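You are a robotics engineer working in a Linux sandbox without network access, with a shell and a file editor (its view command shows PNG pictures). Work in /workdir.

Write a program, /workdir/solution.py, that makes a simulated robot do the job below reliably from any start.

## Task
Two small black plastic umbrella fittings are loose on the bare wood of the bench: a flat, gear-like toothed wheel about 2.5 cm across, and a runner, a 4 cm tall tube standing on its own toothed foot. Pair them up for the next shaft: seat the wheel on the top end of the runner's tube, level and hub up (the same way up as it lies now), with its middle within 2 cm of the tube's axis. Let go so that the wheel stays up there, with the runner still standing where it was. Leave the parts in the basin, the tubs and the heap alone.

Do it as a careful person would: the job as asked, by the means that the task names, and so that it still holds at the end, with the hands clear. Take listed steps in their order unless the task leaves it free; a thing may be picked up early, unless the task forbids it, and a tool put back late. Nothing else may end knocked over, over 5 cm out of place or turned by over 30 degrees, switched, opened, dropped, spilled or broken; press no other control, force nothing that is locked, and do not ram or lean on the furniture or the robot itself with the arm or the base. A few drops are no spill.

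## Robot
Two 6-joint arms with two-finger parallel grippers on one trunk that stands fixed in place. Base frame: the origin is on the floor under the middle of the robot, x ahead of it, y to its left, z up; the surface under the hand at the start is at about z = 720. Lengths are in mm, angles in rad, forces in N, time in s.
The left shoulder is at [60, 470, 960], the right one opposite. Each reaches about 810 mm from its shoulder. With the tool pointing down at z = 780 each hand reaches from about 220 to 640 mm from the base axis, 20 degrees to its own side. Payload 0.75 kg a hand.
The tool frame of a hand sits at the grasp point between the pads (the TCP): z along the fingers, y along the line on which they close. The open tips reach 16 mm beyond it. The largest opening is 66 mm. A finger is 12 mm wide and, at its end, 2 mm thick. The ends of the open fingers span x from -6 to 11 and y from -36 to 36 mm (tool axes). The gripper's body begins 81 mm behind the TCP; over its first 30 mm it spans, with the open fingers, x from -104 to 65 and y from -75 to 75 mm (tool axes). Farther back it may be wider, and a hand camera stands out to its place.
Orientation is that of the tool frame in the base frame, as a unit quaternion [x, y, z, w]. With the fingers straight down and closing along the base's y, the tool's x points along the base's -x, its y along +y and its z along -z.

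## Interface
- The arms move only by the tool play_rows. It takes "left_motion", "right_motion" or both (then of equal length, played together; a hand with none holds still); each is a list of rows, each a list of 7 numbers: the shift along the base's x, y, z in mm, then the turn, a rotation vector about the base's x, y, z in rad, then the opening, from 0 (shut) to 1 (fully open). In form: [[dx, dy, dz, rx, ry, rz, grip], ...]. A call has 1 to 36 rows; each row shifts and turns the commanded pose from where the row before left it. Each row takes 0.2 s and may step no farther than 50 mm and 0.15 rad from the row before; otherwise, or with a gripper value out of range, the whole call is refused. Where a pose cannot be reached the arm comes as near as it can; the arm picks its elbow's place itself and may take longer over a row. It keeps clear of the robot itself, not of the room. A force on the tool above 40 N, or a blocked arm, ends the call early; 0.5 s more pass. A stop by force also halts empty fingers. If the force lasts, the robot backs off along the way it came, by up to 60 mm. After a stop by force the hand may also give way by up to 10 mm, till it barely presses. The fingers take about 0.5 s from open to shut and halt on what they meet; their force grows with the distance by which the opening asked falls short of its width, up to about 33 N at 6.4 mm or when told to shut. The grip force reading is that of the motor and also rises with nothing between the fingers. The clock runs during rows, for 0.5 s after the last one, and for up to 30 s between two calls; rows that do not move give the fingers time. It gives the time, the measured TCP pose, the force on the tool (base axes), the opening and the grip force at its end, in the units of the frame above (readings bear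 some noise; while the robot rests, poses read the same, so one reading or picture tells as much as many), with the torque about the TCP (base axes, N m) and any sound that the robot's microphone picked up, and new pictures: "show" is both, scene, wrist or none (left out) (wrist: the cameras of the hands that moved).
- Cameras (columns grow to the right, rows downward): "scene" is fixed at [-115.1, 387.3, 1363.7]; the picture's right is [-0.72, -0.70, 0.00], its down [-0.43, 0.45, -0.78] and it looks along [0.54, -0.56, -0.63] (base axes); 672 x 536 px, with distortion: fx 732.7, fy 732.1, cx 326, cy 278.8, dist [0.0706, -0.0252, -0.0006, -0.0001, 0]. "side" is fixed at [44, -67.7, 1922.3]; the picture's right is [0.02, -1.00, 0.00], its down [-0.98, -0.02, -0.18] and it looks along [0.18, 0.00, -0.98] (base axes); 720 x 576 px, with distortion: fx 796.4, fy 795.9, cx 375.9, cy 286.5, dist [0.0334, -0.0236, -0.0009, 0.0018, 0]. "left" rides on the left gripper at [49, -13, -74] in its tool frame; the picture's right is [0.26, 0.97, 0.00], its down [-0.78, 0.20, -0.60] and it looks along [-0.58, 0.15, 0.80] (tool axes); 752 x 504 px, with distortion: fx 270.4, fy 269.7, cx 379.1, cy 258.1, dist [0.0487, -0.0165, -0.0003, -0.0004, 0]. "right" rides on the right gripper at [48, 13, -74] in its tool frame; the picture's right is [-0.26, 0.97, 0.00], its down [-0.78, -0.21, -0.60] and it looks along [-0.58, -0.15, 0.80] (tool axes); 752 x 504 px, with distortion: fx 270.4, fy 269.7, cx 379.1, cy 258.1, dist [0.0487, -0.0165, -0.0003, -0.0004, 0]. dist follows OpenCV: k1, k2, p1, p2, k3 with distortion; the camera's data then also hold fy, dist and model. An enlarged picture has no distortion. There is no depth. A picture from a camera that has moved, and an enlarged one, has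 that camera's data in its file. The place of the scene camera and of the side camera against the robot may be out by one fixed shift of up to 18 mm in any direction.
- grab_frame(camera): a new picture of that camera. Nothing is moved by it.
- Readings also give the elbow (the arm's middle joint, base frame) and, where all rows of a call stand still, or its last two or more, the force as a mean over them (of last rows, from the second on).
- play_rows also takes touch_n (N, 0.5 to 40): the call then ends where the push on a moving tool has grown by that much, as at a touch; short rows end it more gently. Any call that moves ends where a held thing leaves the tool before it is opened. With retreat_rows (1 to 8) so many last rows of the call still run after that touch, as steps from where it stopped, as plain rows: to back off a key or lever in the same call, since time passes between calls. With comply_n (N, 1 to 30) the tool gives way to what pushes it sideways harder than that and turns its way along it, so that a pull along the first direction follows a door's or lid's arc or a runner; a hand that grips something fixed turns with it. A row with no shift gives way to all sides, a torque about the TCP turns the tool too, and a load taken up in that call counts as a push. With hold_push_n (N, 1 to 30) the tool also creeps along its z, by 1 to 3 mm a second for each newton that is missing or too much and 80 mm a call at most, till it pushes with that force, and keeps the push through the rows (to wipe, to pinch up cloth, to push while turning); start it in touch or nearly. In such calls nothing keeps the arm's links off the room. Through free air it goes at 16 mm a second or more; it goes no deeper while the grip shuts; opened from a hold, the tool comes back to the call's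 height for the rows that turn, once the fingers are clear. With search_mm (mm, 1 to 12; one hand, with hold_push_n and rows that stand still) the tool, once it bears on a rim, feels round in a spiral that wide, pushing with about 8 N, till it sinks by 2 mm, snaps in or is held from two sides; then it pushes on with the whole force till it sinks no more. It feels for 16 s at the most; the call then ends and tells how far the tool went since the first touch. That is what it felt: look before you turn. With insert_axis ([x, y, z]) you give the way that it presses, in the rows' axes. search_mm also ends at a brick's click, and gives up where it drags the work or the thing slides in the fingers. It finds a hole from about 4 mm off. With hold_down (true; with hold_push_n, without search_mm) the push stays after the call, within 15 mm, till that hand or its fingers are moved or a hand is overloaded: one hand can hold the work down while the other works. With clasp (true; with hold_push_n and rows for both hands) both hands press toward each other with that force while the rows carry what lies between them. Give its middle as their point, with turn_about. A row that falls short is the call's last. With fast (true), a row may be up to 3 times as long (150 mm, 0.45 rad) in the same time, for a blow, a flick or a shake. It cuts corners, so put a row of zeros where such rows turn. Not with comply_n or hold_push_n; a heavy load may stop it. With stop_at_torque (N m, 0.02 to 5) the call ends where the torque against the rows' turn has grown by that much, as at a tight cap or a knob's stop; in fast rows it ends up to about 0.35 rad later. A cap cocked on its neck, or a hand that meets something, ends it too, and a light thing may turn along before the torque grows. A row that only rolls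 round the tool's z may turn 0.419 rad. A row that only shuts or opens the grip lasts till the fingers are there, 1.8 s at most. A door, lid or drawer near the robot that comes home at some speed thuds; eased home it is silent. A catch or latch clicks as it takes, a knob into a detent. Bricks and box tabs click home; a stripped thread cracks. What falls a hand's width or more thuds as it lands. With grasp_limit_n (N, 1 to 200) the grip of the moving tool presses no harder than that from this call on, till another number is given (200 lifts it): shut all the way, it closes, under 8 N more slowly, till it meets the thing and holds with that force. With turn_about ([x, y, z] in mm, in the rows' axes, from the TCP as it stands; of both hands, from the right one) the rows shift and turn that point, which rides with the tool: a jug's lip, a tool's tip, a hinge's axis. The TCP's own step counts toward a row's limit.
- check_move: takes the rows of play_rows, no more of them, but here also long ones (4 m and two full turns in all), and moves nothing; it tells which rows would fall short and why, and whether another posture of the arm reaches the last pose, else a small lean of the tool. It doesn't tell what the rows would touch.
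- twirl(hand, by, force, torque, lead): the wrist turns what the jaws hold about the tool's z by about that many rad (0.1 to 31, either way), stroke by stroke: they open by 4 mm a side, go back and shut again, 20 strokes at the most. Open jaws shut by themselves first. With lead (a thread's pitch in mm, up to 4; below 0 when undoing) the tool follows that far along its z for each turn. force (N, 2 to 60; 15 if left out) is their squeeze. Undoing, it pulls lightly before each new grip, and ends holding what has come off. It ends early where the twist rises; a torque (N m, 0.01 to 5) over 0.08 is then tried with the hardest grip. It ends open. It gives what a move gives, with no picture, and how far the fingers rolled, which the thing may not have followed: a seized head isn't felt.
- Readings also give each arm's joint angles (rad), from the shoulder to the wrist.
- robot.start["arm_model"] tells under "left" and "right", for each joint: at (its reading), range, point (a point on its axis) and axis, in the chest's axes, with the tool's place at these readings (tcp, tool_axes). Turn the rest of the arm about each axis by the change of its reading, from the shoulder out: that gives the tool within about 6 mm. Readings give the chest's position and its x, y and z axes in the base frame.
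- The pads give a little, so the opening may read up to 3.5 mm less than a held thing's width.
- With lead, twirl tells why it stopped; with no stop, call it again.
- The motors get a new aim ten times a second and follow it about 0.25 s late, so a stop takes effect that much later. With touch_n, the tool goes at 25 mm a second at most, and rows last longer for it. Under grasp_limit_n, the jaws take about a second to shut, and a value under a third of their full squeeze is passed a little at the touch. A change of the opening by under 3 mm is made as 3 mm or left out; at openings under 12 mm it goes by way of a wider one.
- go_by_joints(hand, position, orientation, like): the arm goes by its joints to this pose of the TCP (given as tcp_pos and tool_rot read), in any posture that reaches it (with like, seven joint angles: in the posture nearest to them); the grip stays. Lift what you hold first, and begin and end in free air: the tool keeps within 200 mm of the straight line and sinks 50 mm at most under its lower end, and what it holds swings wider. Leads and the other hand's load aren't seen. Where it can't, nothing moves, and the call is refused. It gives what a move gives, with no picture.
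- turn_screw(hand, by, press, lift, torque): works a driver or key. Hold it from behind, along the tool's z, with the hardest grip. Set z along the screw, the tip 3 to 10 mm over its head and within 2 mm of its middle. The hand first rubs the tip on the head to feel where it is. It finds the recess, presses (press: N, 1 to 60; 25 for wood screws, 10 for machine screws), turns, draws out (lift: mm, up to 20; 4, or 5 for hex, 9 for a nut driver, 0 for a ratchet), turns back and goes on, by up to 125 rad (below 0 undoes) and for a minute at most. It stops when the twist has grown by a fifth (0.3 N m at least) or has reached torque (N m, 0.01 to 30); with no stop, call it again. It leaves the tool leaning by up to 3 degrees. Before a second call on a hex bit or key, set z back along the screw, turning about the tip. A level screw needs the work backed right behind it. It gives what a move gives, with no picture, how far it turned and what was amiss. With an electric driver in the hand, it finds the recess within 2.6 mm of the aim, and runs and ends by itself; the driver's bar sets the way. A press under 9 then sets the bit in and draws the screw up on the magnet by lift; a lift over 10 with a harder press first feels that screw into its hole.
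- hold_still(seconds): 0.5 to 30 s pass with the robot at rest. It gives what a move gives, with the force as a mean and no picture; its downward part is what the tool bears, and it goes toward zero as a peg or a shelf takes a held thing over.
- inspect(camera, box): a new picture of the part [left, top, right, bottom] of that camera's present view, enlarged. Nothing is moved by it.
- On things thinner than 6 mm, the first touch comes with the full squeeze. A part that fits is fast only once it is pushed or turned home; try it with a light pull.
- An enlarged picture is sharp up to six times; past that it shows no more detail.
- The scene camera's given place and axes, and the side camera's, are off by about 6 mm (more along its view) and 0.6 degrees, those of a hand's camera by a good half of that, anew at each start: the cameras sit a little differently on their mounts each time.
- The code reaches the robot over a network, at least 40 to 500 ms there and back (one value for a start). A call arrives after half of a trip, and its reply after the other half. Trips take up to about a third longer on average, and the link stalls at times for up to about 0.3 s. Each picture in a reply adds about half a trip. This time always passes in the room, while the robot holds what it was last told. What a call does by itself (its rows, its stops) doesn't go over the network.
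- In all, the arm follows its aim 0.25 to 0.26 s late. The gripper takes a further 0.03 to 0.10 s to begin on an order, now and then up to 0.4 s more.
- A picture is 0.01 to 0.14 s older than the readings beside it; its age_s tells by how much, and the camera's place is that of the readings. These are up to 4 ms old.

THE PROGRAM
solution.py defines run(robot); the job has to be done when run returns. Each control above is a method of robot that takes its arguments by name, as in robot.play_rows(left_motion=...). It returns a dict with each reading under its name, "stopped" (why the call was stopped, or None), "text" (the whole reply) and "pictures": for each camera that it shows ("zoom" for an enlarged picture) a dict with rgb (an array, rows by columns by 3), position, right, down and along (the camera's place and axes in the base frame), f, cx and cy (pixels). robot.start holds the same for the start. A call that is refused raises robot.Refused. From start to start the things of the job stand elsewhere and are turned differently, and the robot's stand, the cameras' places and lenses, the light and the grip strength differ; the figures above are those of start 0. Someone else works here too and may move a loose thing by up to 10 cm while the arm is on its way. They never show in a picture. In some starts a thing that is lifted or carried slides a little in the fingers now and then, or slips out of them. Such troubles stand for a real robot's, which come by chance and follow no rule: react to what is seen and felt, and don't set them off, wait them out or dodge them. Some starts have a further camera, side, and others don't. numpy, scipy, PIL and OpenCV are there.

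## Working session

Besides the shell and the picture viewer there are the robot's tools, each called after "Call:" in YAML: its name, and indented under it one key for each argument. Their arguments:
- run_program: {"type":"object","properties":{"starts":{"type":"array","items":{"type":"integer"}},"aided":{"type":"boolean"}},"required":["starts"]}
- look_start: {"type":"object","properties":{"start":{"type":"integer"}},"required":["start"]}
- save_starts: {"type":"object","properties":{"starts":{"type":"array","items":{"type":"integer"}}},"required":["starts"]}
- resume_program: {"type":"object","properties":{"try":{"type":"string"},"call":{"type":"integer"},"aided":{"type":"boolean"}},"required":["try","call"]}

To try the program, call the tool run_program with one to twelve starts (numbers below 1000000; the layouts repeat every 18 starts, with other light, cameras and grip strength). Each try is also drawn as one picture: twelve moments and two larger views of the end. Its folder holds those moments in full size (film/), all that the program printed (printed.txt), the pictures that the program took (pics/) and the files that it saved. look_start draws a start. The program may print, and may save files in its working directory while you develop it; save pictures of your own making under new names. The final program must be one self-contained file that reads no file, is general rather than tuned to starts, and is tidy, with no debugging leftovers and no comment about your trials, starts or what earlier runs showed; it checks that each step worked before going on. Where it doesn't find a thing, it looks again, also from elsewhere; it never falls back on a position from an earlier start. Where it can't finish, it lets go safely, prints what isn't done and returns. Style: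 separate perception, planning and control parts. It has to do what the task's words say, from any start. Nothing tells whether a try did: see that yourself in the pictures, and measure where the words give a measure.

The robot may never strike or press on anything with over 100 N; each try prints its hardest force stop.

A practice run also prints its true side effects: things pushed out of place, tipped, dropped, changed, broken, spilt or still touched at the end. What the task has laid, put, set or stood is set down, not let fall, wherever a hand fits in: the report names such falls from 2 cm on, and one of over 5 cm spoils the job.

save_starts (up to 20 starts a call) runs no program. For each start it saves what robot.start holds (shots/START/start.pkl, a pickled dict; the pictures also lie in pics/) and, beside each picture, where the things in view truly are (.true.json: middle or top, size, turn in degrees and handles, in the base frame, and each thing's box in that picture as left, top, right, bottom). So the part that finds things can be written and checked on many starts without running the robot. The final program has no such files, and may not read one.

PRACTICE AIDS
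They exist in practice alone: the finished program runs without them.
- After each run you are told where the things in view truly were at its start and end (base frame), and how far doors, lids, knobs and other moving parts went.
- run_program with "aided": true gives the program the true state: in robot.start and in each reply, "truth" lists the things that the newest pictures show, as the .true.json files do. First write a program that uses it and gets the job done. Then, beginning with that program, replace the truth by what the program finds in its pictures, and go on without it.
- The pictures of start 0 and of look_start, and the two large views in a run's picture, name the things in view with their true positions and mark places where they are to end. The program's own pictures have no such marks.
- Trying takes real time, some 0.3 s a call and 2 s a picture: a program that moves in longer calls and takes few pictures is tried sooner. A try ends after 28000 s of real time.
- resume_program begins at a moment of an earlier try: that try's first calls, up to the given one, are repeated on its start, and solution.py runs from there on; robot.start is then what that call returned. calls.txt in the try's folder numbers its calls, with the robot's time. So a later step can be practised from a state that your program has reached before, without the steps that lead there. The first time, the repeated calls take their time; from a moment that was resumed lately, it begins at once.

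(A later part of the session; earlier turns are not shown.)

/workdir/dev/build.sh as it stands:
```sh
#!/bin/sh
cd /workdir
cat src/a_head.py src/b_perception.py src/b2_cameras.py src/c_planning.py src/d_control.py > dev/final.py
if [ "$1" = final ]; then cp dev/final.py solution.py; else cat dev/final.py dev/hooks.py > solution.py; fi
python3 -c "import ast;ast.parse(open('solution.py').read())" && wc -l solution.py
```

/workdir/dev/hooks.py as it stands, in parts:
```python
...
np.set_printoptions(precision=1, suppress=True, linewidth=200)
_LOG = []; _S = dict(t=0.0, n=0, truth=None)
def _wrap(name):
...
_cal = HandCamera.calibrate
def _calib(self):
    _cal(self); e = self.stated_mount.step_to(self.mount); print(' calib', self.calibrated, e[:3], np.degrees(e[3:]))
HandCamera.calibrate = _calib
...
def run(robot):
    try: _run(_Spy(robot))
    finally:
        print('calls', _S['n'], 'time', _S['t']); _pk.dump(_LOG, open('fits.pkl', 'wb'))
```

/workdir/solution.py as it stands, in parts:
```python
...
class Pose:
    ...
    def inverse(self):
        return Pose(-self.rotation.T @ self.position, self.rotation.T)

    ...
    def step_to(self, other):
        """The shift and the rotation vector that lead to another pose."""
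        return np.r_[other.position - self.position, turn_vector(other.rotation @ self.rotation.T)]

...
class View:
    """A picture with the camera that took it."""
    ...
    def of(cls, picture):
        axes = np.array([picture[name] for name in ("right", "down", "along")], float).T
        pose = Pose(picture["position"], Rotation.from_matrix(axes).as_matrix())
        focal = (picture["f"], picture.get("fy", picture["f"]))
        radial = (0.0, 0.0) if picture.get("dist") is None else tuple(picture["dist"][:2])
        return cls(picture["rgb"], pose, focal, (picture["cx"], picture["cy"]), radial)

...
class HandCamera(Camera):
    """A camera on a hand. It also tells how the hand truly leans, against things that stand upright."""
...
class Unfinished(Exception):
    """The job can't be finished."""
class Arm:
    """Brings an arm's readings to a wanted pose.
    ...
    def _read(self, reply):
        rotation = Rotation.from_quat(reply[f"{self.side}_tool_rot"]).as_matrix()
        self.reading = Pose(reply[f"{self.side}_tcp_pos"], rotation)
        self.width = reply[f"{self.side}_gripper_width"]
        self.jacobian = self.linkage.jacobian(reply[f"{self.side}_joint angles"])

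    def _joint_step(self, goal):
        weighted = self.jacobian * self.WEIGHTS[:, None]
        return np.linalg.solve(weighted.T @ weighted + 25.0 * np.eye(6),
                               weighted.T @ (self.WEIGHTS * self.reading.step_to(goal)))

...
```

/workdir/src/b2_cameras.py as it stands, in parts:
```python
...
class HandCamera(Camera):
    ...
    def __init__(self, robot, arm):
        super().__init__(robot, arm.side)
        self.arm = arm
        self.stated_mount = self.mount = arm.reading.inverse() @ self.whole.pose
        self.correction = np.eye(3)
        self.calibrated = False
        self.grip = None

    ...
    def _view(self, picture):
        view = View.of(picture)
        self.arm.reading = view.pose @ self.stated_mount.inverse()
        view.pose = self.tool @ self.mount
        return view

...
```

View /workdir/runs/008_start8/film.png

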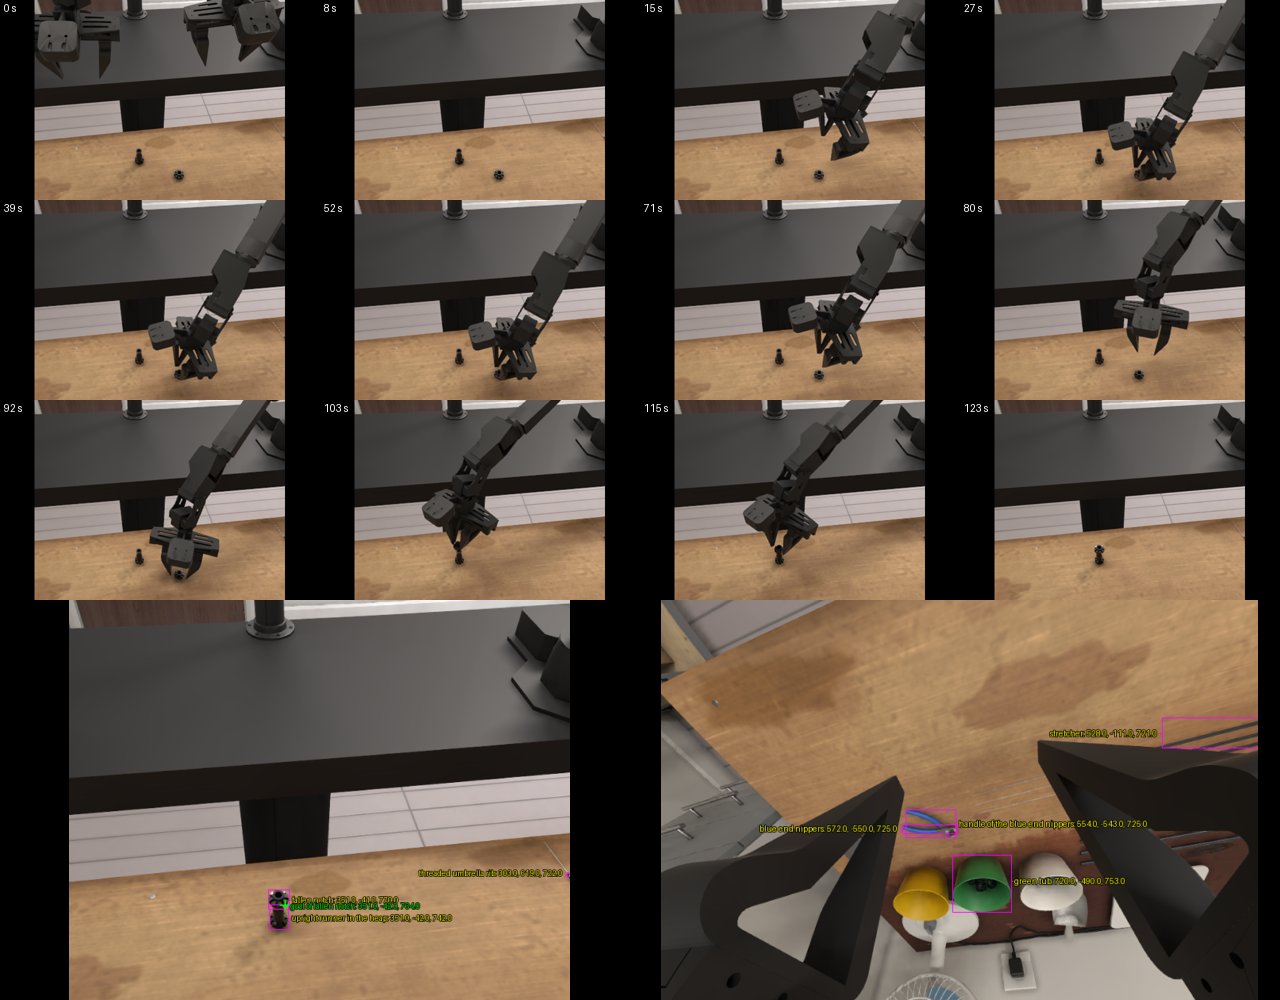

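```bash
cd /workdir; grep -v TRUTH runs/008_start8/printed.txt | grep -v "  grip" | cut -c1-210 | head -90
```

```text
 sweep left to [380. 420. 940.] n 15 miss [-0.3 -2.  16.6] [-0.5  1.  -0. ]
 sweep right to [ 380. -420.  940.] n 14 miss [ 0.   1.8 14.4] [0.5 1.1 0.1]
  [0] find_ wheel q 0.25 at [318.2 -51.  693.1] d [-18.6   0.7 -26.9] lean 0.1 px/mm 5.4 0.2s
  [1] find_ runner q 0.54 at [332.8 -51.5 715.5] d [-4.   0.3 -4.5] lean 0.7 px/mm 5.6 0.2s
  [2] find_ wheel q 0.55 at [384.3  41.5 710.3] d [-6.8  2.8 -9.7] lean 0.1 px/mm 6.4 0.2s
  [3] find_ runner q 0.16 at [377.1  43.4 689. ] d [-14.    4.7 -31. ] lean 0.4 px/mm 6.2 0.2s
plan left tilt 18 cost 0.2 swivel -30 [390.   39.8 720. ] [335.9 -51.5 720. ] clutter 0
 sweep left to [388.1  54.8 808.9] n 19 miss [-1.7  4.7 17.4] [-0.1  1.3  0.1]
 calib True [ 2.5  0.8 -0.9] [-0.1  0.  -0.1]
 grip call 9 t 17.3 [(36.0, 0.1), (66.0, 0.1)]
  [4] find_ wheel q 0.51 at [404.6  35.9 722.7] d [14.6 -3.9  2.7] lean 2.7 px/mm 9.2 0.2s
 move [ 15.8 -13.1 -47.8] [-2.  -2.5  0.1] -> miss [-3.   3.5 -4.6] [ 0.7  2.  -0.2] | j [  -2  116  -20   28 -147  -52] jm [  7.4 -12.1   9.7 -16.4 -35.6  12.7] b [  7 -19   9 -15 -27  11] p [ 2 21  5  2  9  2
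  [5] find_ wheel q 0.51 at [402.4  41.2 722.5] d [0.3 1.2 1.1] lean 0.3 px/mm 10.4 0.2s
 move [  5.   -8.3 -15.6] [-0.6 -2.4  0.2] -> miss [-1.   0.4  1. ] [-0.1 -0.2 -0.2] | j [ 14  41 -13 -15 -69   8] jm [-1.1  5.5 -8.  -1.9  5.   4.3] b [  6 -15   4 -16 -24  14] p [ 2 22  6  2  8  3]
  [6] find_ wheel q 0.51 at [401.9  41.1 723.2] d [-0.2 -0.1  0.7] lean 0.2 px/mm 10.3 0.2s
 move [ 2.2 -1.8 -9.8] [-0.1  0.1  0.1] -> miss [-1.1 -0.6  0.2] [-0.2  0.2 -0.4] | j [ -2  28 -17   9 -10  -9] jm [  0.3  -0.2   0.5 -10.9  -3.9  13.9] b [  6 -15   4 -22 -26  22] p [ 2 22  6  1  9  1]
  [7] find_ wheel q 0.51 at [401.8  41.7 723.3] d [-0.   0.4  0.1] lean 0.1 px/mm 10.4 0.2s
 move [ 2.6 -0.6 -2. ] [ 0.1 -0.2  0.4] -> miss [ 0.8 -1.3  1. ] [-0.2 -0.2 -0.2] | j [ -1   9 -10 -10  -3  12] jm [-0.1 -0.6  4.4 -2.2 -0.5  5.3] b [  6 -16   6 -23 -26  25] p [ 2 22  5  2  9  2]
  [8] find_ wheel q 0.49 at [401.8  41.7 723.2] d [ 0.  -0.  -0.1] lean 0.1 px/mm 10.3 0.2s
 move [ 0.5 -0.3 -6.6] [0.2 0.3 0.1] -> miss [ 1.4 -1.2  1.9] [-0.2 -0.4  0.1] | j [ -1  18 -11   1  -1   1] jm [-0.8  2.6  1.2  3.1  4.8 -3. ] b [  6 -14   7 -22 -24  24] p [ 2 22  5  2  9  2]
  [9] find_ wheel q 0.50 at [401.8  41.6 723.3] d [-0.  -0.1  0.1] lean 0.1 px/mm 10.4 0.2s
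 move [ 0.1 -0.6 -1.8] [ 0.3  0.3 -0.1] -> miss [ 0.  -0.5  0.9] [-0.3  0.1  0.3] | j [  0   8 -12  -5  12   5] jm [ 0.4  2.2 -2.2 -7.6  3.2  0.6] b [  6 -13   6 -26 -23  25] p [ 2 23  5  3  9  2]
  [10] find_ wheel q 0.51 at [401.9  41.8 723.3] d [ 0.1  0.2 -0. ] lean 0.1 px/mm 10.4 0.2s
 move [0.  0.  4.3] [-0.  0.  0.] -> miss [-1.2  0.8  0.3] [ 0.2  0.4 -0.3] | j [  0 -10   1  -4   8   5] jm [  0.5   1.    0.7  -0.5 -10.4   3.3] b [  6 -13   6 -26 -28  26] p [ 2 22  5  3  7  3]
  [11] find_ wheel q 0.51 at [402.3  41.7 723.6] d [ 0.5 -0.1  0.3] lean 0.1 px/mm 10.4 0.2s
 move [0.  0.  7.6] [-0. -0. -0.] -> miss [-1.1  1.4 -0.6] [ 0.1  0.1 -0.1] | j [  0 -17   2  -8  14   9] jm [ 0.6  1.8 -5.8 -2.1 -0.1  4.2] b [  6 -12   3 -27 -28  28] p [ 2 22  4  3  7  3]
  [12] find_ wheel q 0.50 at [402.4  41.9 723.3] d [ 0.1  0.2 -0.4] lean 0.2 px/mm 10.4 0.2s
 move [ 7.8 -6.3  5.7] [-0.1 -0.4 -0.1] -> miss [-2.4  3.1 -3.2] [ 0.4  0.4 -0.1] | j [ -2  11 -47 -21  29  19] jm [  1.2  -0.5 -10.5  -2.9   0.4   4.6] b [  6 -12  -2 -28 -28  30] p [ 2 22  6  4  7  4]
  [13] find_ wheel q 0.50 at [401.9  41.5 722.9] d [-0.6 -0.5 -0.4] lean 0.1 px/mm 10.3 0.2s
 move [ 3.3 -5.  -2.4] [-0.3 -0.3 -0. ] -> miss [ 1.1  0.9 -1.6] [0.3 0.2 0.5] | j [  2  18 -25  -2  -1   3] jm [  1.6  -5.4   6.    7.4  -4.8 -13.2] b [  7 -15   1 -25 -29  24] p [ 2 21  5  3  8  2]
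  [14] find_ wheel q 0.50 at [401.7  41.3 723. ] d [-0.2 -0.1  0.1] lean 0.1 px/mm 10.3 0.2s
 move [ 0.3 -2.3 -5.4] [-0.3 -0.2 -0.5] -> miss [ 2.5 -3.   2.3] [-0.7 -0.6 -0.1] | j [  1  15  -6  13 -13 -20] jm [-0.   0.3  4.8 -7.1  9.8  9. ] b [  7 -15   3 -28 -24  28] p [ 2 21  4  2  6  1]
  [15] find_ wheel q 0.50 at [401.8  41.8 723.4] d [0.1 0.4 0.4] lean 0.1 px/mm 10.4 0.2s
 move [-1.   1.8 -1.9] [0.8 0.5 0.1] -> miss [-1.8  2.3 -2.2] [0.5 0.5 0.2] | j [  0   4  -5 -15  15  16] jm [ 0.3 -1.9 -2.3  4.8 -8.  -8.4] b [  7 -15   2 -26 -28  25] p [ 2 21  5  1  5  1]
  [16] find_ wheel q 0.50 at [401.9  41.6 723.2] d [ 0.2 -0.1 -0.2] lean 0.0 px/mm 10.4 0.2s
 move [0.  0.  7.9] [-0. -0. -0.] -> miss [ 0.8 -0.9  2.1] [-0.  -0.1 -0.1] | j [  0 -17   2  -7  14   9] jm [ 0.1  1.6  5.3  2.9 -5.8 -1.4] b [  7 -15   5 -25 -30  24] p [ 2 21  5  1  4  1]
  [17] find_ wheel q 0.50 at [401.8  41.5 723.4] d [-0.  -0.1  0.2] lean 0.1 px/mm 10.3 0.2s
 move [ 4.3 -4.6  0.4] [-0.5 -0.3 -0.1] -> miss [-0.9  0.6 -0.1] [ 0.   0.1 -0. ] | j [ -1  12 -25   2   4  -4] jm [ 0.   1.9 -4.1 -2.3  0.4  2.1] b [  7 -14   3 -26 -30  25] p [ 2 21  6  1  4  1]
  [18] find_ wheel q 0.50 at [401.7  41.5 723. ] d [-0.2 -0.1 -0.4] lean 0.0 px/mm 10.3 0.2s
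 move [ 2.4 -2.2 -6.7] [-0.  -0.1 -0. ] -> miss [-0.8  0.5  0.1] [-0.1  0.2 -0.1] | j [  0  22 -17   1  -6  -2] jm [ 1.   1.9 -3.7 -8.  -0.6  8.5] b [  7 -13   1 -27 -30  29] p [ 2 21  7  1  4  1]
  [19] find_ wheel q 0.51 at [401.7  41.8 723.2] d [-0.   0.3  0.2] lean 0.1 px/mm 10.4 0.2s
 move [ 2.6 -1.8  0.3] [-0.  -0.2  0.1] -> miss [-0.4  0.3 -0.6] [-0.   0.1  0.2] | j [  0   6 -14  -7   4   7] jm [-0.2 -0.2 -2.4 -1.1  2.3 -3.3] b [  7 -13   0 -28 -29  27] p [ 2 21  7  1  5  1]
  [20] find_ wheel q 0.50 at [402.   41.9 723.2] d [0.4 0.1 0. ] lean 0.1 px/mm 10.4 0.2s
 move [ 2.3 -2.   0.7] [ 0.1 -0.1 -0.2] -> miss [-0.5  0.  -0.2] [-0.2  0.2  0.2] | j [  0   6 -17  -8  10   5] jm [ 0.5  0.2 -2.1 -6.6  1.4  1.5] b [  7 -13  -1 -30 -29  28] p [ 2 21  7  2  5  1]
  [21] find_ wheel q 0.50 at [401.9  41.9 723.2] d [-0.1  0.  -0. ] lean 0.0 px/mm 10.3 0.2s
 move [ 1.9 -1.8  0. ] [ 0.1 -0.1 -0.2] -> miss [ 0.1  0.4 -0.8] [ 0.1 -0.   0.1] | j [  0   7 -16  -9   9   5] jm [-0.  -1.1 -0.7  2.6  2.  -3.3] b [  7 -13  -1 -29 -28  26] p [ 2 21  7  2  5  1]
  [22] find_ wheel q 0.50 at [401.7  41.7 723.2] d [-0.2 -0.2  0. ] lean 0.0 px/mm 10.3 0.2s
 move [ 1.2 -2.4  0.7] [-0.1  0.1 -0.1] -> miss [ 0.8  0.3 -0.7] [ 0.1 -0.1  0.2] | j [  1   5 -14   0   8   1] jm [ 0.5 -1.9  0.8  3.6  2.4 -4.9] b [  7 -14  -1 -29 -27  25] p [ 2 21  7  2  5  1]
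  [23] find_ wheel q 0.50 at [401.7  41.4 723.2] d [ 0.1 -0.3 -0. ] lean 0.0 px/mm 10.3 0.2s
 move [ 0.7 -2.1 -0.1] [-0.1  0.1 -0.2] -> miss [0.4 0.  0.4] [ 0.1 -0.1  0.1] | j [  0   6 -13   2   8  -3] jm [-0.4  0.8  0.6  4.9  0.1 -5.9] b [  7 -14   0 -27 -27  23] p [ 2 21  7  3  5  2]
  [24] find_ wheel q 0.50 at [401.9  41.5 723.2] d [ 0.1  0.1 -0. ] lean 0.0 px/mm 10.4 0.2s
 move [ 1.1 -1.5 -1. ] [-0.   0.1 -0.2] -> miss [ 0.3 -0.3  1.2] [ 0.1 -0.1  0.1] | j [ -1   8 -12   3   6  -6] jm [-0.9  1.9  1.5  5.6 -2.  -7.5] b [  7 -13   0 -25 -28  19] p [ 2 21  7  3  5  3]
  [25] find_ wheel q 0.50 at [401.9  41.5 723.2] d [0. 0. 0.] lean 0.0 px/mm 10.4 0.2s
 move [ 1.  -1.3 -4.8] [-0.   0.1 -0.2] -> miss [ 0.7 -1.5  1.7] [-0.3 -0.3 -0. ] | j [ -1  16 -13   7   0 -10] jm [-1.4  2.1  1.3  0.3  4.  -0.2] b [  7 -12   1 -25 -27  19] p [ 2 22  7  3  5  3]
  [26] find_ wheel q 0.50 at [401.9  41.8 723.4] d [0.  0.3 0.2] lean 0.0 px/mm 10.4 0.2s
 move [ 0.8 -0.1 -1.5] [0.4 0.3 0. ] -> miss [ 0.7 -1.8  1.2] [-0.5 -0.4 -0.3] | j [ -1   8 -12  -7  12   8] jm [-0.5  1.1  0.2 -8.1  7.3 12. ] b [  7 -12   1 -28 -24  24] p [ 2 22  7  5  6  5]
  [27] find_ wheel q 0.51 at [402.   41.7 723.4] d [ 0.1 -0.1 -0. ] lean 0.0 px/mm 10.3 0.2s
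 move [ 0.8 -0.1 -1.2] [0.4 0.3 0.2] -> miss [-0.9  0.1  0.6] [ 0.1  0.1 -0.2] | j [ -1   7 -12 -10  13  13] jm [-0.5  1.7 -0.7 -1.1 -3.9  3.8] b [  7 -11   0 -29 -26  26] p [ 2 22  7  5  6  6]
Trying again: the hand didn't settle where it was wanted.
 move [ 0.   0.  63.4] [-0. -0.  0.] -> miss [-0.1  2.5 -3.4] [0.6 0.4 0.3] | j [   0 -141   22  -61  112   73] jm [ 2.  -5.9  1.3  6.9 -7.2 -8.7] b [  7 -14   1 -26 -29  22] p [ 2 23  7  4  5  4]
  [28] find_ wheel q 0.54 at [401.   40.8 722. ] d [-0.  -1.9  2. ] lean 0.5 px/mm 4.9 0.2s
  [29] find_ runner q 0.26 at [399.9  44.7 727.9] d [-1.2  2.   7.9] lean 1.0 px/mm 5.1 0.3s
  [30] find_ wheel q 0.26 at [318.4 -51.  693.5] d [-18.3   0.7 -26.5] lean 0.1 px/mm 5.4 0.2s
  [31] find_ runner q 0.54 at [332.8 -51.5 715.4] d [-4.   0.3 -4.6] lean 0.7 px/mm 5.6 0.3s
  [32] find_ wheel q 0.54 at [400.9  40.7 722.1] d [-0.6  0.9  2.1] lean 0.6 px/mm 6.4 0.2s
  [33] find_ runner q 0.25 at [400.   44.  727.6] d [-1.5  4.2  7.6] lean 2.2 px/mm 6.7 0.2s
plan left tilt 18 cost 0.1 swivel 30 [401.7  40.7 722.1] [335.9 -51.5 720. ] clutter 0
 sweep left to [387.7  46.3 811. ] n 14 miss [-3.1  6.4  3.3] [ 0.8  1.3 -0.4]
 grip call 66 t 80.7 [(36.0, 0.0), (66.0, 0.1)]
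  [34] find_ wheel q 0.50 at [398.   36.7 721.2] d [-3.8 -4.  -1. ] lean 1.6 px/mm 10.0 0.3s
 move [ 12.  -12.2 -41. ] [-2.  -0.1  0.3] -> miss [-1.5 -2.8  0.6] [-1.4 -0.9 -0. ] | j [ -13  110  -39    3 -101   11] jm [ -5.7   7.7 -21.4  18.8  40.4 -26.3] b [  4 -10  -8 -18 -16  11] p [ 3 24 10  7  1  1
  [35] find_ wheel q 0.50 at [399.   39.  723.2] d [-0.7  0.3  2. ] lean 0.1 px/mm 10.5 0.2s
 move [  3.2   1.9 -17.8] [ 1.5  1.  -0.1] -> miss [ 0.  -3.7  1. ] [-1.2 -0.6 -0.3] | j [ -8  49 -33  10  14 -19] jm [-2.2  3.1 -8.4  3.3 29.3 -5.5] b [  3  -9 -11 -16  -4   9] p [ 3 25 12  7  6  2]
  [36] find_ wheel q 0.49 at [398.7  38.9 723.2] d [-0.3 -0.   0. ] lean 0.0 px/mm 10.4 0.2s
 move [ 0.4  3.6 -6.9] [1.4 0.7 0.3] -> miss [ 1.1 -0.8  0.9] [-0.1 -0.3 -0.6] | j [ -3  17 -14   0  23  -2] jm [0.7 0.6 1.  1.9 4.2 9. ] b [  4  -9 -11 -16  -2  13] p [ 3 25 11  7  6  1]
  [37] find_ wheel q 0.48 at [399.   38.5 723.1] d [ 0.2 -0.4 -0.1] lean 0.2 px/mm 10.4 0.2s
 move [-0.5  0.7 -7.2] [0.4 0.3 0.7] -> miss [ 1.1 -0.3  0.8] [-0.1 -0.5 -0.8] | j [ 1 17 -8 -6  2 17] jm [ 0.8  2.2 -3.3  7.   8.5  8.3] b [  4  -8 -12 -13   1  16] p [ 3 25 12  6  8  2]
  [38] find_ wheel q 0.50 at [398.8  38.3 722.9] d [-0.1 -0.1 -0.2] lean 0.1 px/mm 10.5 0.2s
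 move [-0.7  0.3 -4.1] [0.1 0.5 0.7] -> miss [ 0.4 -0.5  0.7] [-0.4 -0.1  0.5] | j [ 0 10 -6  5  4  8] jm [ -0.    1.7  -2.3   3.2   6.  -12.3] b [  4  -7 -13 -12   3  11] p [ 3 25 12  7  8  1]
  [39] find_ wheel q 0.49 at [398.7  38.6 723.2] d [-0.1  0.2  0.3] lean 0.0 px/mm 10.6 0.2s
 grip call 78 t 94.3 [(23.2, 19.9), (66.0, 0.0)]
  [40] track wheel q 0.51 at [399.4  39.  723.2] d [-0.1 -0.4  0. ] lean 0.3 px/mm 10.6 0.1s
 move [ 0.   0.  63.6] [ 0.  0. -0.] -> miss [-2.5  2.8 -2.7] [0.5 0.9 0.2] | j [   0 -141   22   50  115  -59] jm [  1.3  -1.   -4.2 -11.9 -10.1   6.3] b [  4  -8 -15 -17  -1  14] p [ 3 25 11  5  7  1]
 sweep left to [335.  -51.  807.9] n 8 miss [ 0.5  4.1 16.7] [-0.3  0.9  0. ]
  [41] track wheel q 0.52 at [335.  -47.3 802.1] d [ 0.1 -0.1 -3.2] lean 0.9 px/mm 10.4 0.1s
  [42] find_ runner q 0.51 at [344.5 -51.7 723.8] d [ 8.6 -0.1  3.8] lean 0.2 px/mm 7.0 0.2s
 move [  9.5  -4.2 -16.9] [ 0.1 -0.7  0. ] -> miss [ 2.7 -1.9 -1.1] [-0.4  0.  -0.1] | j [ -8  52 -35 -14 -21   0] jm [ 4.3 -8.7 11.6 -8.   3.3 10.1] b [  6 -11 -10 -20   1  14] p [ 2 24 10  6  6  1]
  [43] track wheel q 0.52 at [346.4 -52.8 784.5] d [-0.1  0.   0.1] lean 0.5 px/mm 10.5 0.1s
  [44] find_ runner q 0.50 at [344.6 -51.5 724.7] d [-0.3  0.   0.8] lean 0.1 px/mm 7.1 0.2s
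 move [-2.9  2.  -9.3] [ 0.5  0.1 -0. ] -> miss [-0.2  0.8 -1.7] [-0.2 -0.4 -0.5] | j [  4  10  12  -6 -13   8] jm [  0.1   2.9 -14.5   3.2  18.8   5.3] b [  6 -10 -16 -19   8  16] p [ 2 25  7  5  4  2]
```

```bash
cd /workdir; sed -n 1,50p runs/008_start8/calls.txt | cut -c1-150 | tail -14; ls runs/008_start8/pics | sed -n 30,40p; cat > dev/h_drift.py <<'E'

_mv2 = Arm.move
def _move2(self, goal):
    _mv2(self, goal)
    if self.moves in (3, 6, 9, 10):
        r0 = self.reading; q0 = self._joint_step(self.command)
        print('   lag', q0*1e3, 't', _S['t'])
        z = self.robot.inspect(camera=self.side, box=[300,150,450,250])
        p = View.of(z['pictures']['zoom']).pose @ _S['cam'].stated_mount.inverse()
        print('   pic', r0.step_to(p)[:3], self._joint_step(p)*1e3)
        for k in range(5):
            rep = self.robot.hold_still(seconds=0.5); self._read(rep)
            print('   hold t', rep['time_s'], r0.step_to(self.reading)[:3], (q0-self._joint_step(self.command))*1e3)
            z = self.robot.inspect(camera=self.side, box=[300,150,450,250])
            p = View.of(z['pictures']['zoom']).pose @ _S['cam'].stated_mount.inverse()
            print('     pic', r0.step_to(p)[:3])
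    if self.moves == 10: raise Unfinished('probe')
Arm.move = _move2
_c2 = HandCamera.calibrate
def _c3(self): _S['cam'] = self; _c2(self)
HandCamera.calibrate = _c3
E
dev/build.sh; cat dev/h_drift.py >> solution.py
```

```text
37 47.8 s play_rows
38 48.0 s inspect
39 49.9 s play_rows
40 50.1 s inspect
41 51.9 s play_rows
42 52.1 s inspect
43 54.0 s play_rows
44 54.2 s inspect
45 56.1 s play_rows
46 56.3 s inspect
47 58.2 s play_rows
48 58.4 s inspect
49 60.2 s play_rows
50 60.5 s inspect
024_zoom.png
026_zoom.json
026_zoom.png
029_zoom.json
029_zoom.png
031_zoom.json
031_zoom.png
033_zoom.json
033_zoom.png
036_zoom.json
036_zoom.png
1239 solution.py
```

Call:
run_program:
  starts: [8]
  aided: true

```text
start 8: the program ran to its end; ended at 72 s after 73 calls; force stops 0; side effects: none; picture: runs/009_start8/film.png
truly, at the start (base frame, mm): fallen notch middle [404.0, 48.0, 726.0], turned -80.0 degrees; upright runner in the heap middle [351.0, -42.0, 742.0], turned 74.0 degrees; stretcher middle [528.0, -111.0, 721.0], turned to 0.0 degrees (shut 0.0, open 165.0); stretcher middle [546.0, -115.0, 721.0], turned to 0.0 degrees (shut 0.0, open 165.0); umbrella rib middle [525.0, 33.0, 721.0], turned -90.0 degrees; stretcher middle [562.0, -119.0, 721.0], turned to 0.0 degrees (shut 0.0, open 165.0); umbrella rib middle [543.0, 29.0, 721.0], turned -90.0 degrees; stretcher middle [580.0, -111.0, 721.0], turned to 0.0 degrees (shut 0.0, open 165.0); umbrella rib middle [559.0, 25.0, 721.0], turned -90.0 degrees; stretcher middle [596.0, -115.0, 721.0], turned to 0.0 degrees (shut 0.0, open 165.0); umbrella rib middle [577.0, 33.0, 721.0], turned -90.0 degrees; stretcher middle [614.0, -119.0, 721.0], turned to 0.0 degrees (shut 0.0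, open 165.0); umbrella rib middle [593.0, 29.0, 721.0], turned -90.0 degrees; stretcher middle [630.0, -111.0, 721.0], turned to 0.0 degrees (shut 0.0, open 165.0); umbrella rib middle [611.0, 25.0, 721.0], turned -90.0 degrees; umbrella rib middle [627.0, 33.0, 721.0], turned -90.0 degrees
truly, at the end (base frame, mm): fallen notch middle [404.0, 48.0, 726.0], turned -80.0 degrees; upright runner in the heap middle [351.0, -42.0, 742.0], turned 74.0 degrees; umbrella rib middle [525.0, 33.0, 721.0], turned -90.0 degrees; umbrella rib middle [543.0, 29.0, 721.0], turned -90.0 degrees; umbrella rib middle [559.0, 25.0, 721.0], turned -90.0 degrees; umbrella rib middle [577.0, 33.0, 721.0], turned -90.0 degrees; umbrella rib middle [593.0, 29.0, 721.0], turned -90.0 degrees; stretcher middle [528.0, -111.0, 721.0], turned to 0.0 degrees (shut 0.0, open 165.0); umbrella rib middle [611.0, 25.0, 721.0], turned -90.0 degrees; stretcher middle [546.0, -115.0, 721.0], turned to 0.0 degrees (shut 0.0, open 165.0); umbrella rib middle [627.0, 33.0, 721.0], turned -90.0 degrees; stretcher middle [562.0, -119.0, 721.0], turned to 0.0 degrees (shut 0.0, open 165.0); umbrella rib middle [645.0, 29.0, 721.0], turned -90.0 degrees; stretcher middle [630.0, -111.0, 721.0], turned to 0.0 degrees (shut 0.0, open 165.0); shaft with a handle middle [688.0, 0.0, 728.0], turned -177.0 degrees; handle of the blue end nippers middle [554.0, -543.0, 725.0], turned to 15.0 degrees (shut 0.0, open 15.0)
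truly, parts that move: stretcher turns from 0 (shut) to 165 (open) degrees: 0 at the start, 0 to 0 on the way, 0 at the end; stretcher turns from 0 (shut) to 165 (open) degrees: 0 at the start, 0 to 0 on the way, 0 at the end; stretcher turns from 0 (shut) to 165 (open) degrees: 0 at the start, 0 to 0 on the way, 0 at the end; stretcher turns from 0 (shut) to 165 (open) degrees: 0 at the start, 0 to 0 on the way, 0 at the end; stretcher turns from 0 (shut) to 165 (open) degrees: 0 at the start, 0 to 0 on the way, 0 at the end; stretcher turns from 0 (shut) to 165 (open) degrees: 0 at the start, 0 to 0 on the way, 0 at the end; stretcher turns from 0 (shut) to 165 (open) degrees: 0 at the start, 0 to 0 on the way, 0 at the end; handle of the blue end nippers turns from 0 (shut) to 15 (open) degrees: 15 at the start, 15 to 15 on the way, 15 at the end
-0.1  1. ] [-0.  -1.9 -0.3 -1.2  2.1  1.4]
     pic [-1.7  1.5  1.4]
   hold t 47.2 [ 0.1 -0.1  1.4] [-0.  -2.9 -0.1 -1.5  2.8  1.8]
     pic [-1.7  1.5  1.8]
  [10] find_ wheel q 0.50 at [402.   41.3 723.4] d [ 0.1 -0.6  0.2] lean 0.4 px/mm 10.3 0.2s
 move [ 6.8 -4.9  7.2] [-0.5 -0.3  0.3] -> miss [-0.3  4.2 -4. ] [0.4 0.5 0.2] | j [ -3   2 -32  -9  19  15] jm [ 5.6 -3.9 -6.6 -2.4 -1.4  2.8] b [ 11 -10  -4 -32 -27  37] p [ 4 23  7  3  5  4]
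  [11] find_ wheel q 0.50 at [401.9  41.6 722.8] d [-0.2  0.2 -0.6] lean 0.1 px/mm 10.3 0.2s
 move [ 1.5 -5.9 -0.7] [-0.4 -0.6 -0.3] -> miss [-0.5 -1.  -0.8] [ 0.  -0.2 -0.2] | j [  6  11 -18  -1  -6   0] jm [-2.9 -2.3  1.2  3.3  3.4 -0.6] b [ 10 -11  -3 -31 -26  37] p [ 4 23  7  3  4  4]
  [12] find_ wheel q 0.50 at [401.8  41.6 723.2] d [-0.1  0.   0.4] lean 0.1 px/mm 10.4 0.2s
 move [ 1.9 -0.4 -6.4] [0.  0.3 0.1] -> miss [ 1.4 -1.2  1.6] [-0.4 -0.6  0.1] | j [ -3  19 -13   8  -1  -6] jm [-1.   3.5 -3.2  0.5 12.7  0.3] b [  9 -10  -5 -31 -22  37] p [ 4 23  7  3  3  4]
   lag [  5.1  14.8 -13.3 -27.6 -16.4  33.3] t 53.8
   pic [-1.7  1.6 -0.2] [-0.  -5.7 13.4  6.5 -7.7 -6. ]
   hold t 55.3 [ 0.1  0.2 -0.2] [-1.2  0.3  0.5  4.6 -0.2 -4.9]
     pic [-1.7  1.7 -0.6]
   hold t 56.8 [ 0.1  0.4 -0.5] [-1.3  0.5  1.5  4.5 -1.6 -2.4]
     pic [-1.6  2.  -0.9]
   hold t 58.4 [ 0.2  0.4 -1.1] [-1.5  2.   1.   5.1 -2.5 -3.2]
     pic [-1.6  2.3 -1.3]
   hold t 59.9 [ 0.   0.7 -1.5] [-0.9  2.6  0.7  0.7 -1.2  1. ]
     pic [-1.5  2.4 -1.5]
   hold t 61.6 [ 0.2  0.7 -1.6] [-2.3  4.1 -2.3  4.3  3.1 -5.3]
     pic [-1.4  2.4 -1.7]
  [13] find_ wheel q 0.50 at [401.9  41.8 723.3] d [0.1 0.1 0.1] lean 0.2 px/mm 10.4 0.2s
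 move [ 0.  -1.1 -5. ] [ 0.4  0.3 -0.2] -> miss [-1.   0.1  0.8] [0.1 0.2 0.2] | j [  2  16 -15  -5   7   4] jm [-1.2  2.5 -1.4  2.1 -3.6 -8. ] b [  9  -9  -5 -30 -23  34] p [ 4 23  8  3  3  3]
   lag [ 11.1  15.8 -13.5 -32.1 -21.3  33.3] t 64.0
   pic [-1.4  1.5 -0. ] [ 0.3 -5.4 11.6  2.1 -6.2 -1.6]
   hold t 65.6 [ 0.  -0.1  0. ] [ 0.1  0.2 -0.4 -0.3  0.1  0.3]
     pic [-1.4  1.5  0. ]
   hold t 67.1 [ 0.2 -0.2  0. ] [ 0.9  0.5 -1.4 -5.2 -0.1  7.8]
     pic [-1.3  1.3  0. ]
   hold t 68.6 [ 0.3 -0.4  0. ] [ 1.1  1.  -2.6 -5.5  0.5  8.4]
     pic [-1.2  1.2  0. ]
   hold t 70.3 [ 0.4 -0.5  0. ] [ 0.2  2.2 -5.2 -2.8  4.3  6.1]
     pic [-1.   1.1  0. ]
   hold t 71.8 [ 0.4 -0.5 -0.1] [ 0.2  2.5 -5.3 -2.8  4.1  6.1]
     pic [-1.   1.1  0. ]
Not done: the wheel isn't seated on the runner, as probe.
calls 73 time 71.8
```

```bash
cd /workdir; python3 - <<'E'
s=open('src/b2_cameras.py').read()
s=s.replace("        self.arm.reading = view.pose @ self.stated_mount.inverse()\n","")
s=s.replace("self.stated_mount = self.mount = arm","self.mount = arm")
open('src/b2_cameras.py','w').write(s)
s=open('dev/hooks.py').read()
s=s.replace("_cal(self); e = self.stated_mount.step_to(self.mount)","m = self.mount; _cal(self); e = m.step_to(self.mount)")
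s=s.replace("""        print('calls', _S['n'], 'time', _S['t']); _pk.dump(_LOG, open('fits.pkl', 'wb'))""","""        print('calls', _S['n'], 'time', _S['t']); _pk.dump(_LOG, open('fits.pkl', 'wb')); _F.close()
        _p('\\n'.join(l for l in open('log.txt').read().split('\\n') if l[:1] not in (' ', '') or 'seated?' in l)[-900:])""")
s=s.replace("_LOG = [];","""_p = print; _F = open('log.txt', 'w')
def print(*a): _p(*a, file=_F, flush=True)
_LOG = [];""")
open('dev/hooks.py','w').write(s)
E
dev/build.sh
```

```text
1241 solution.py
```

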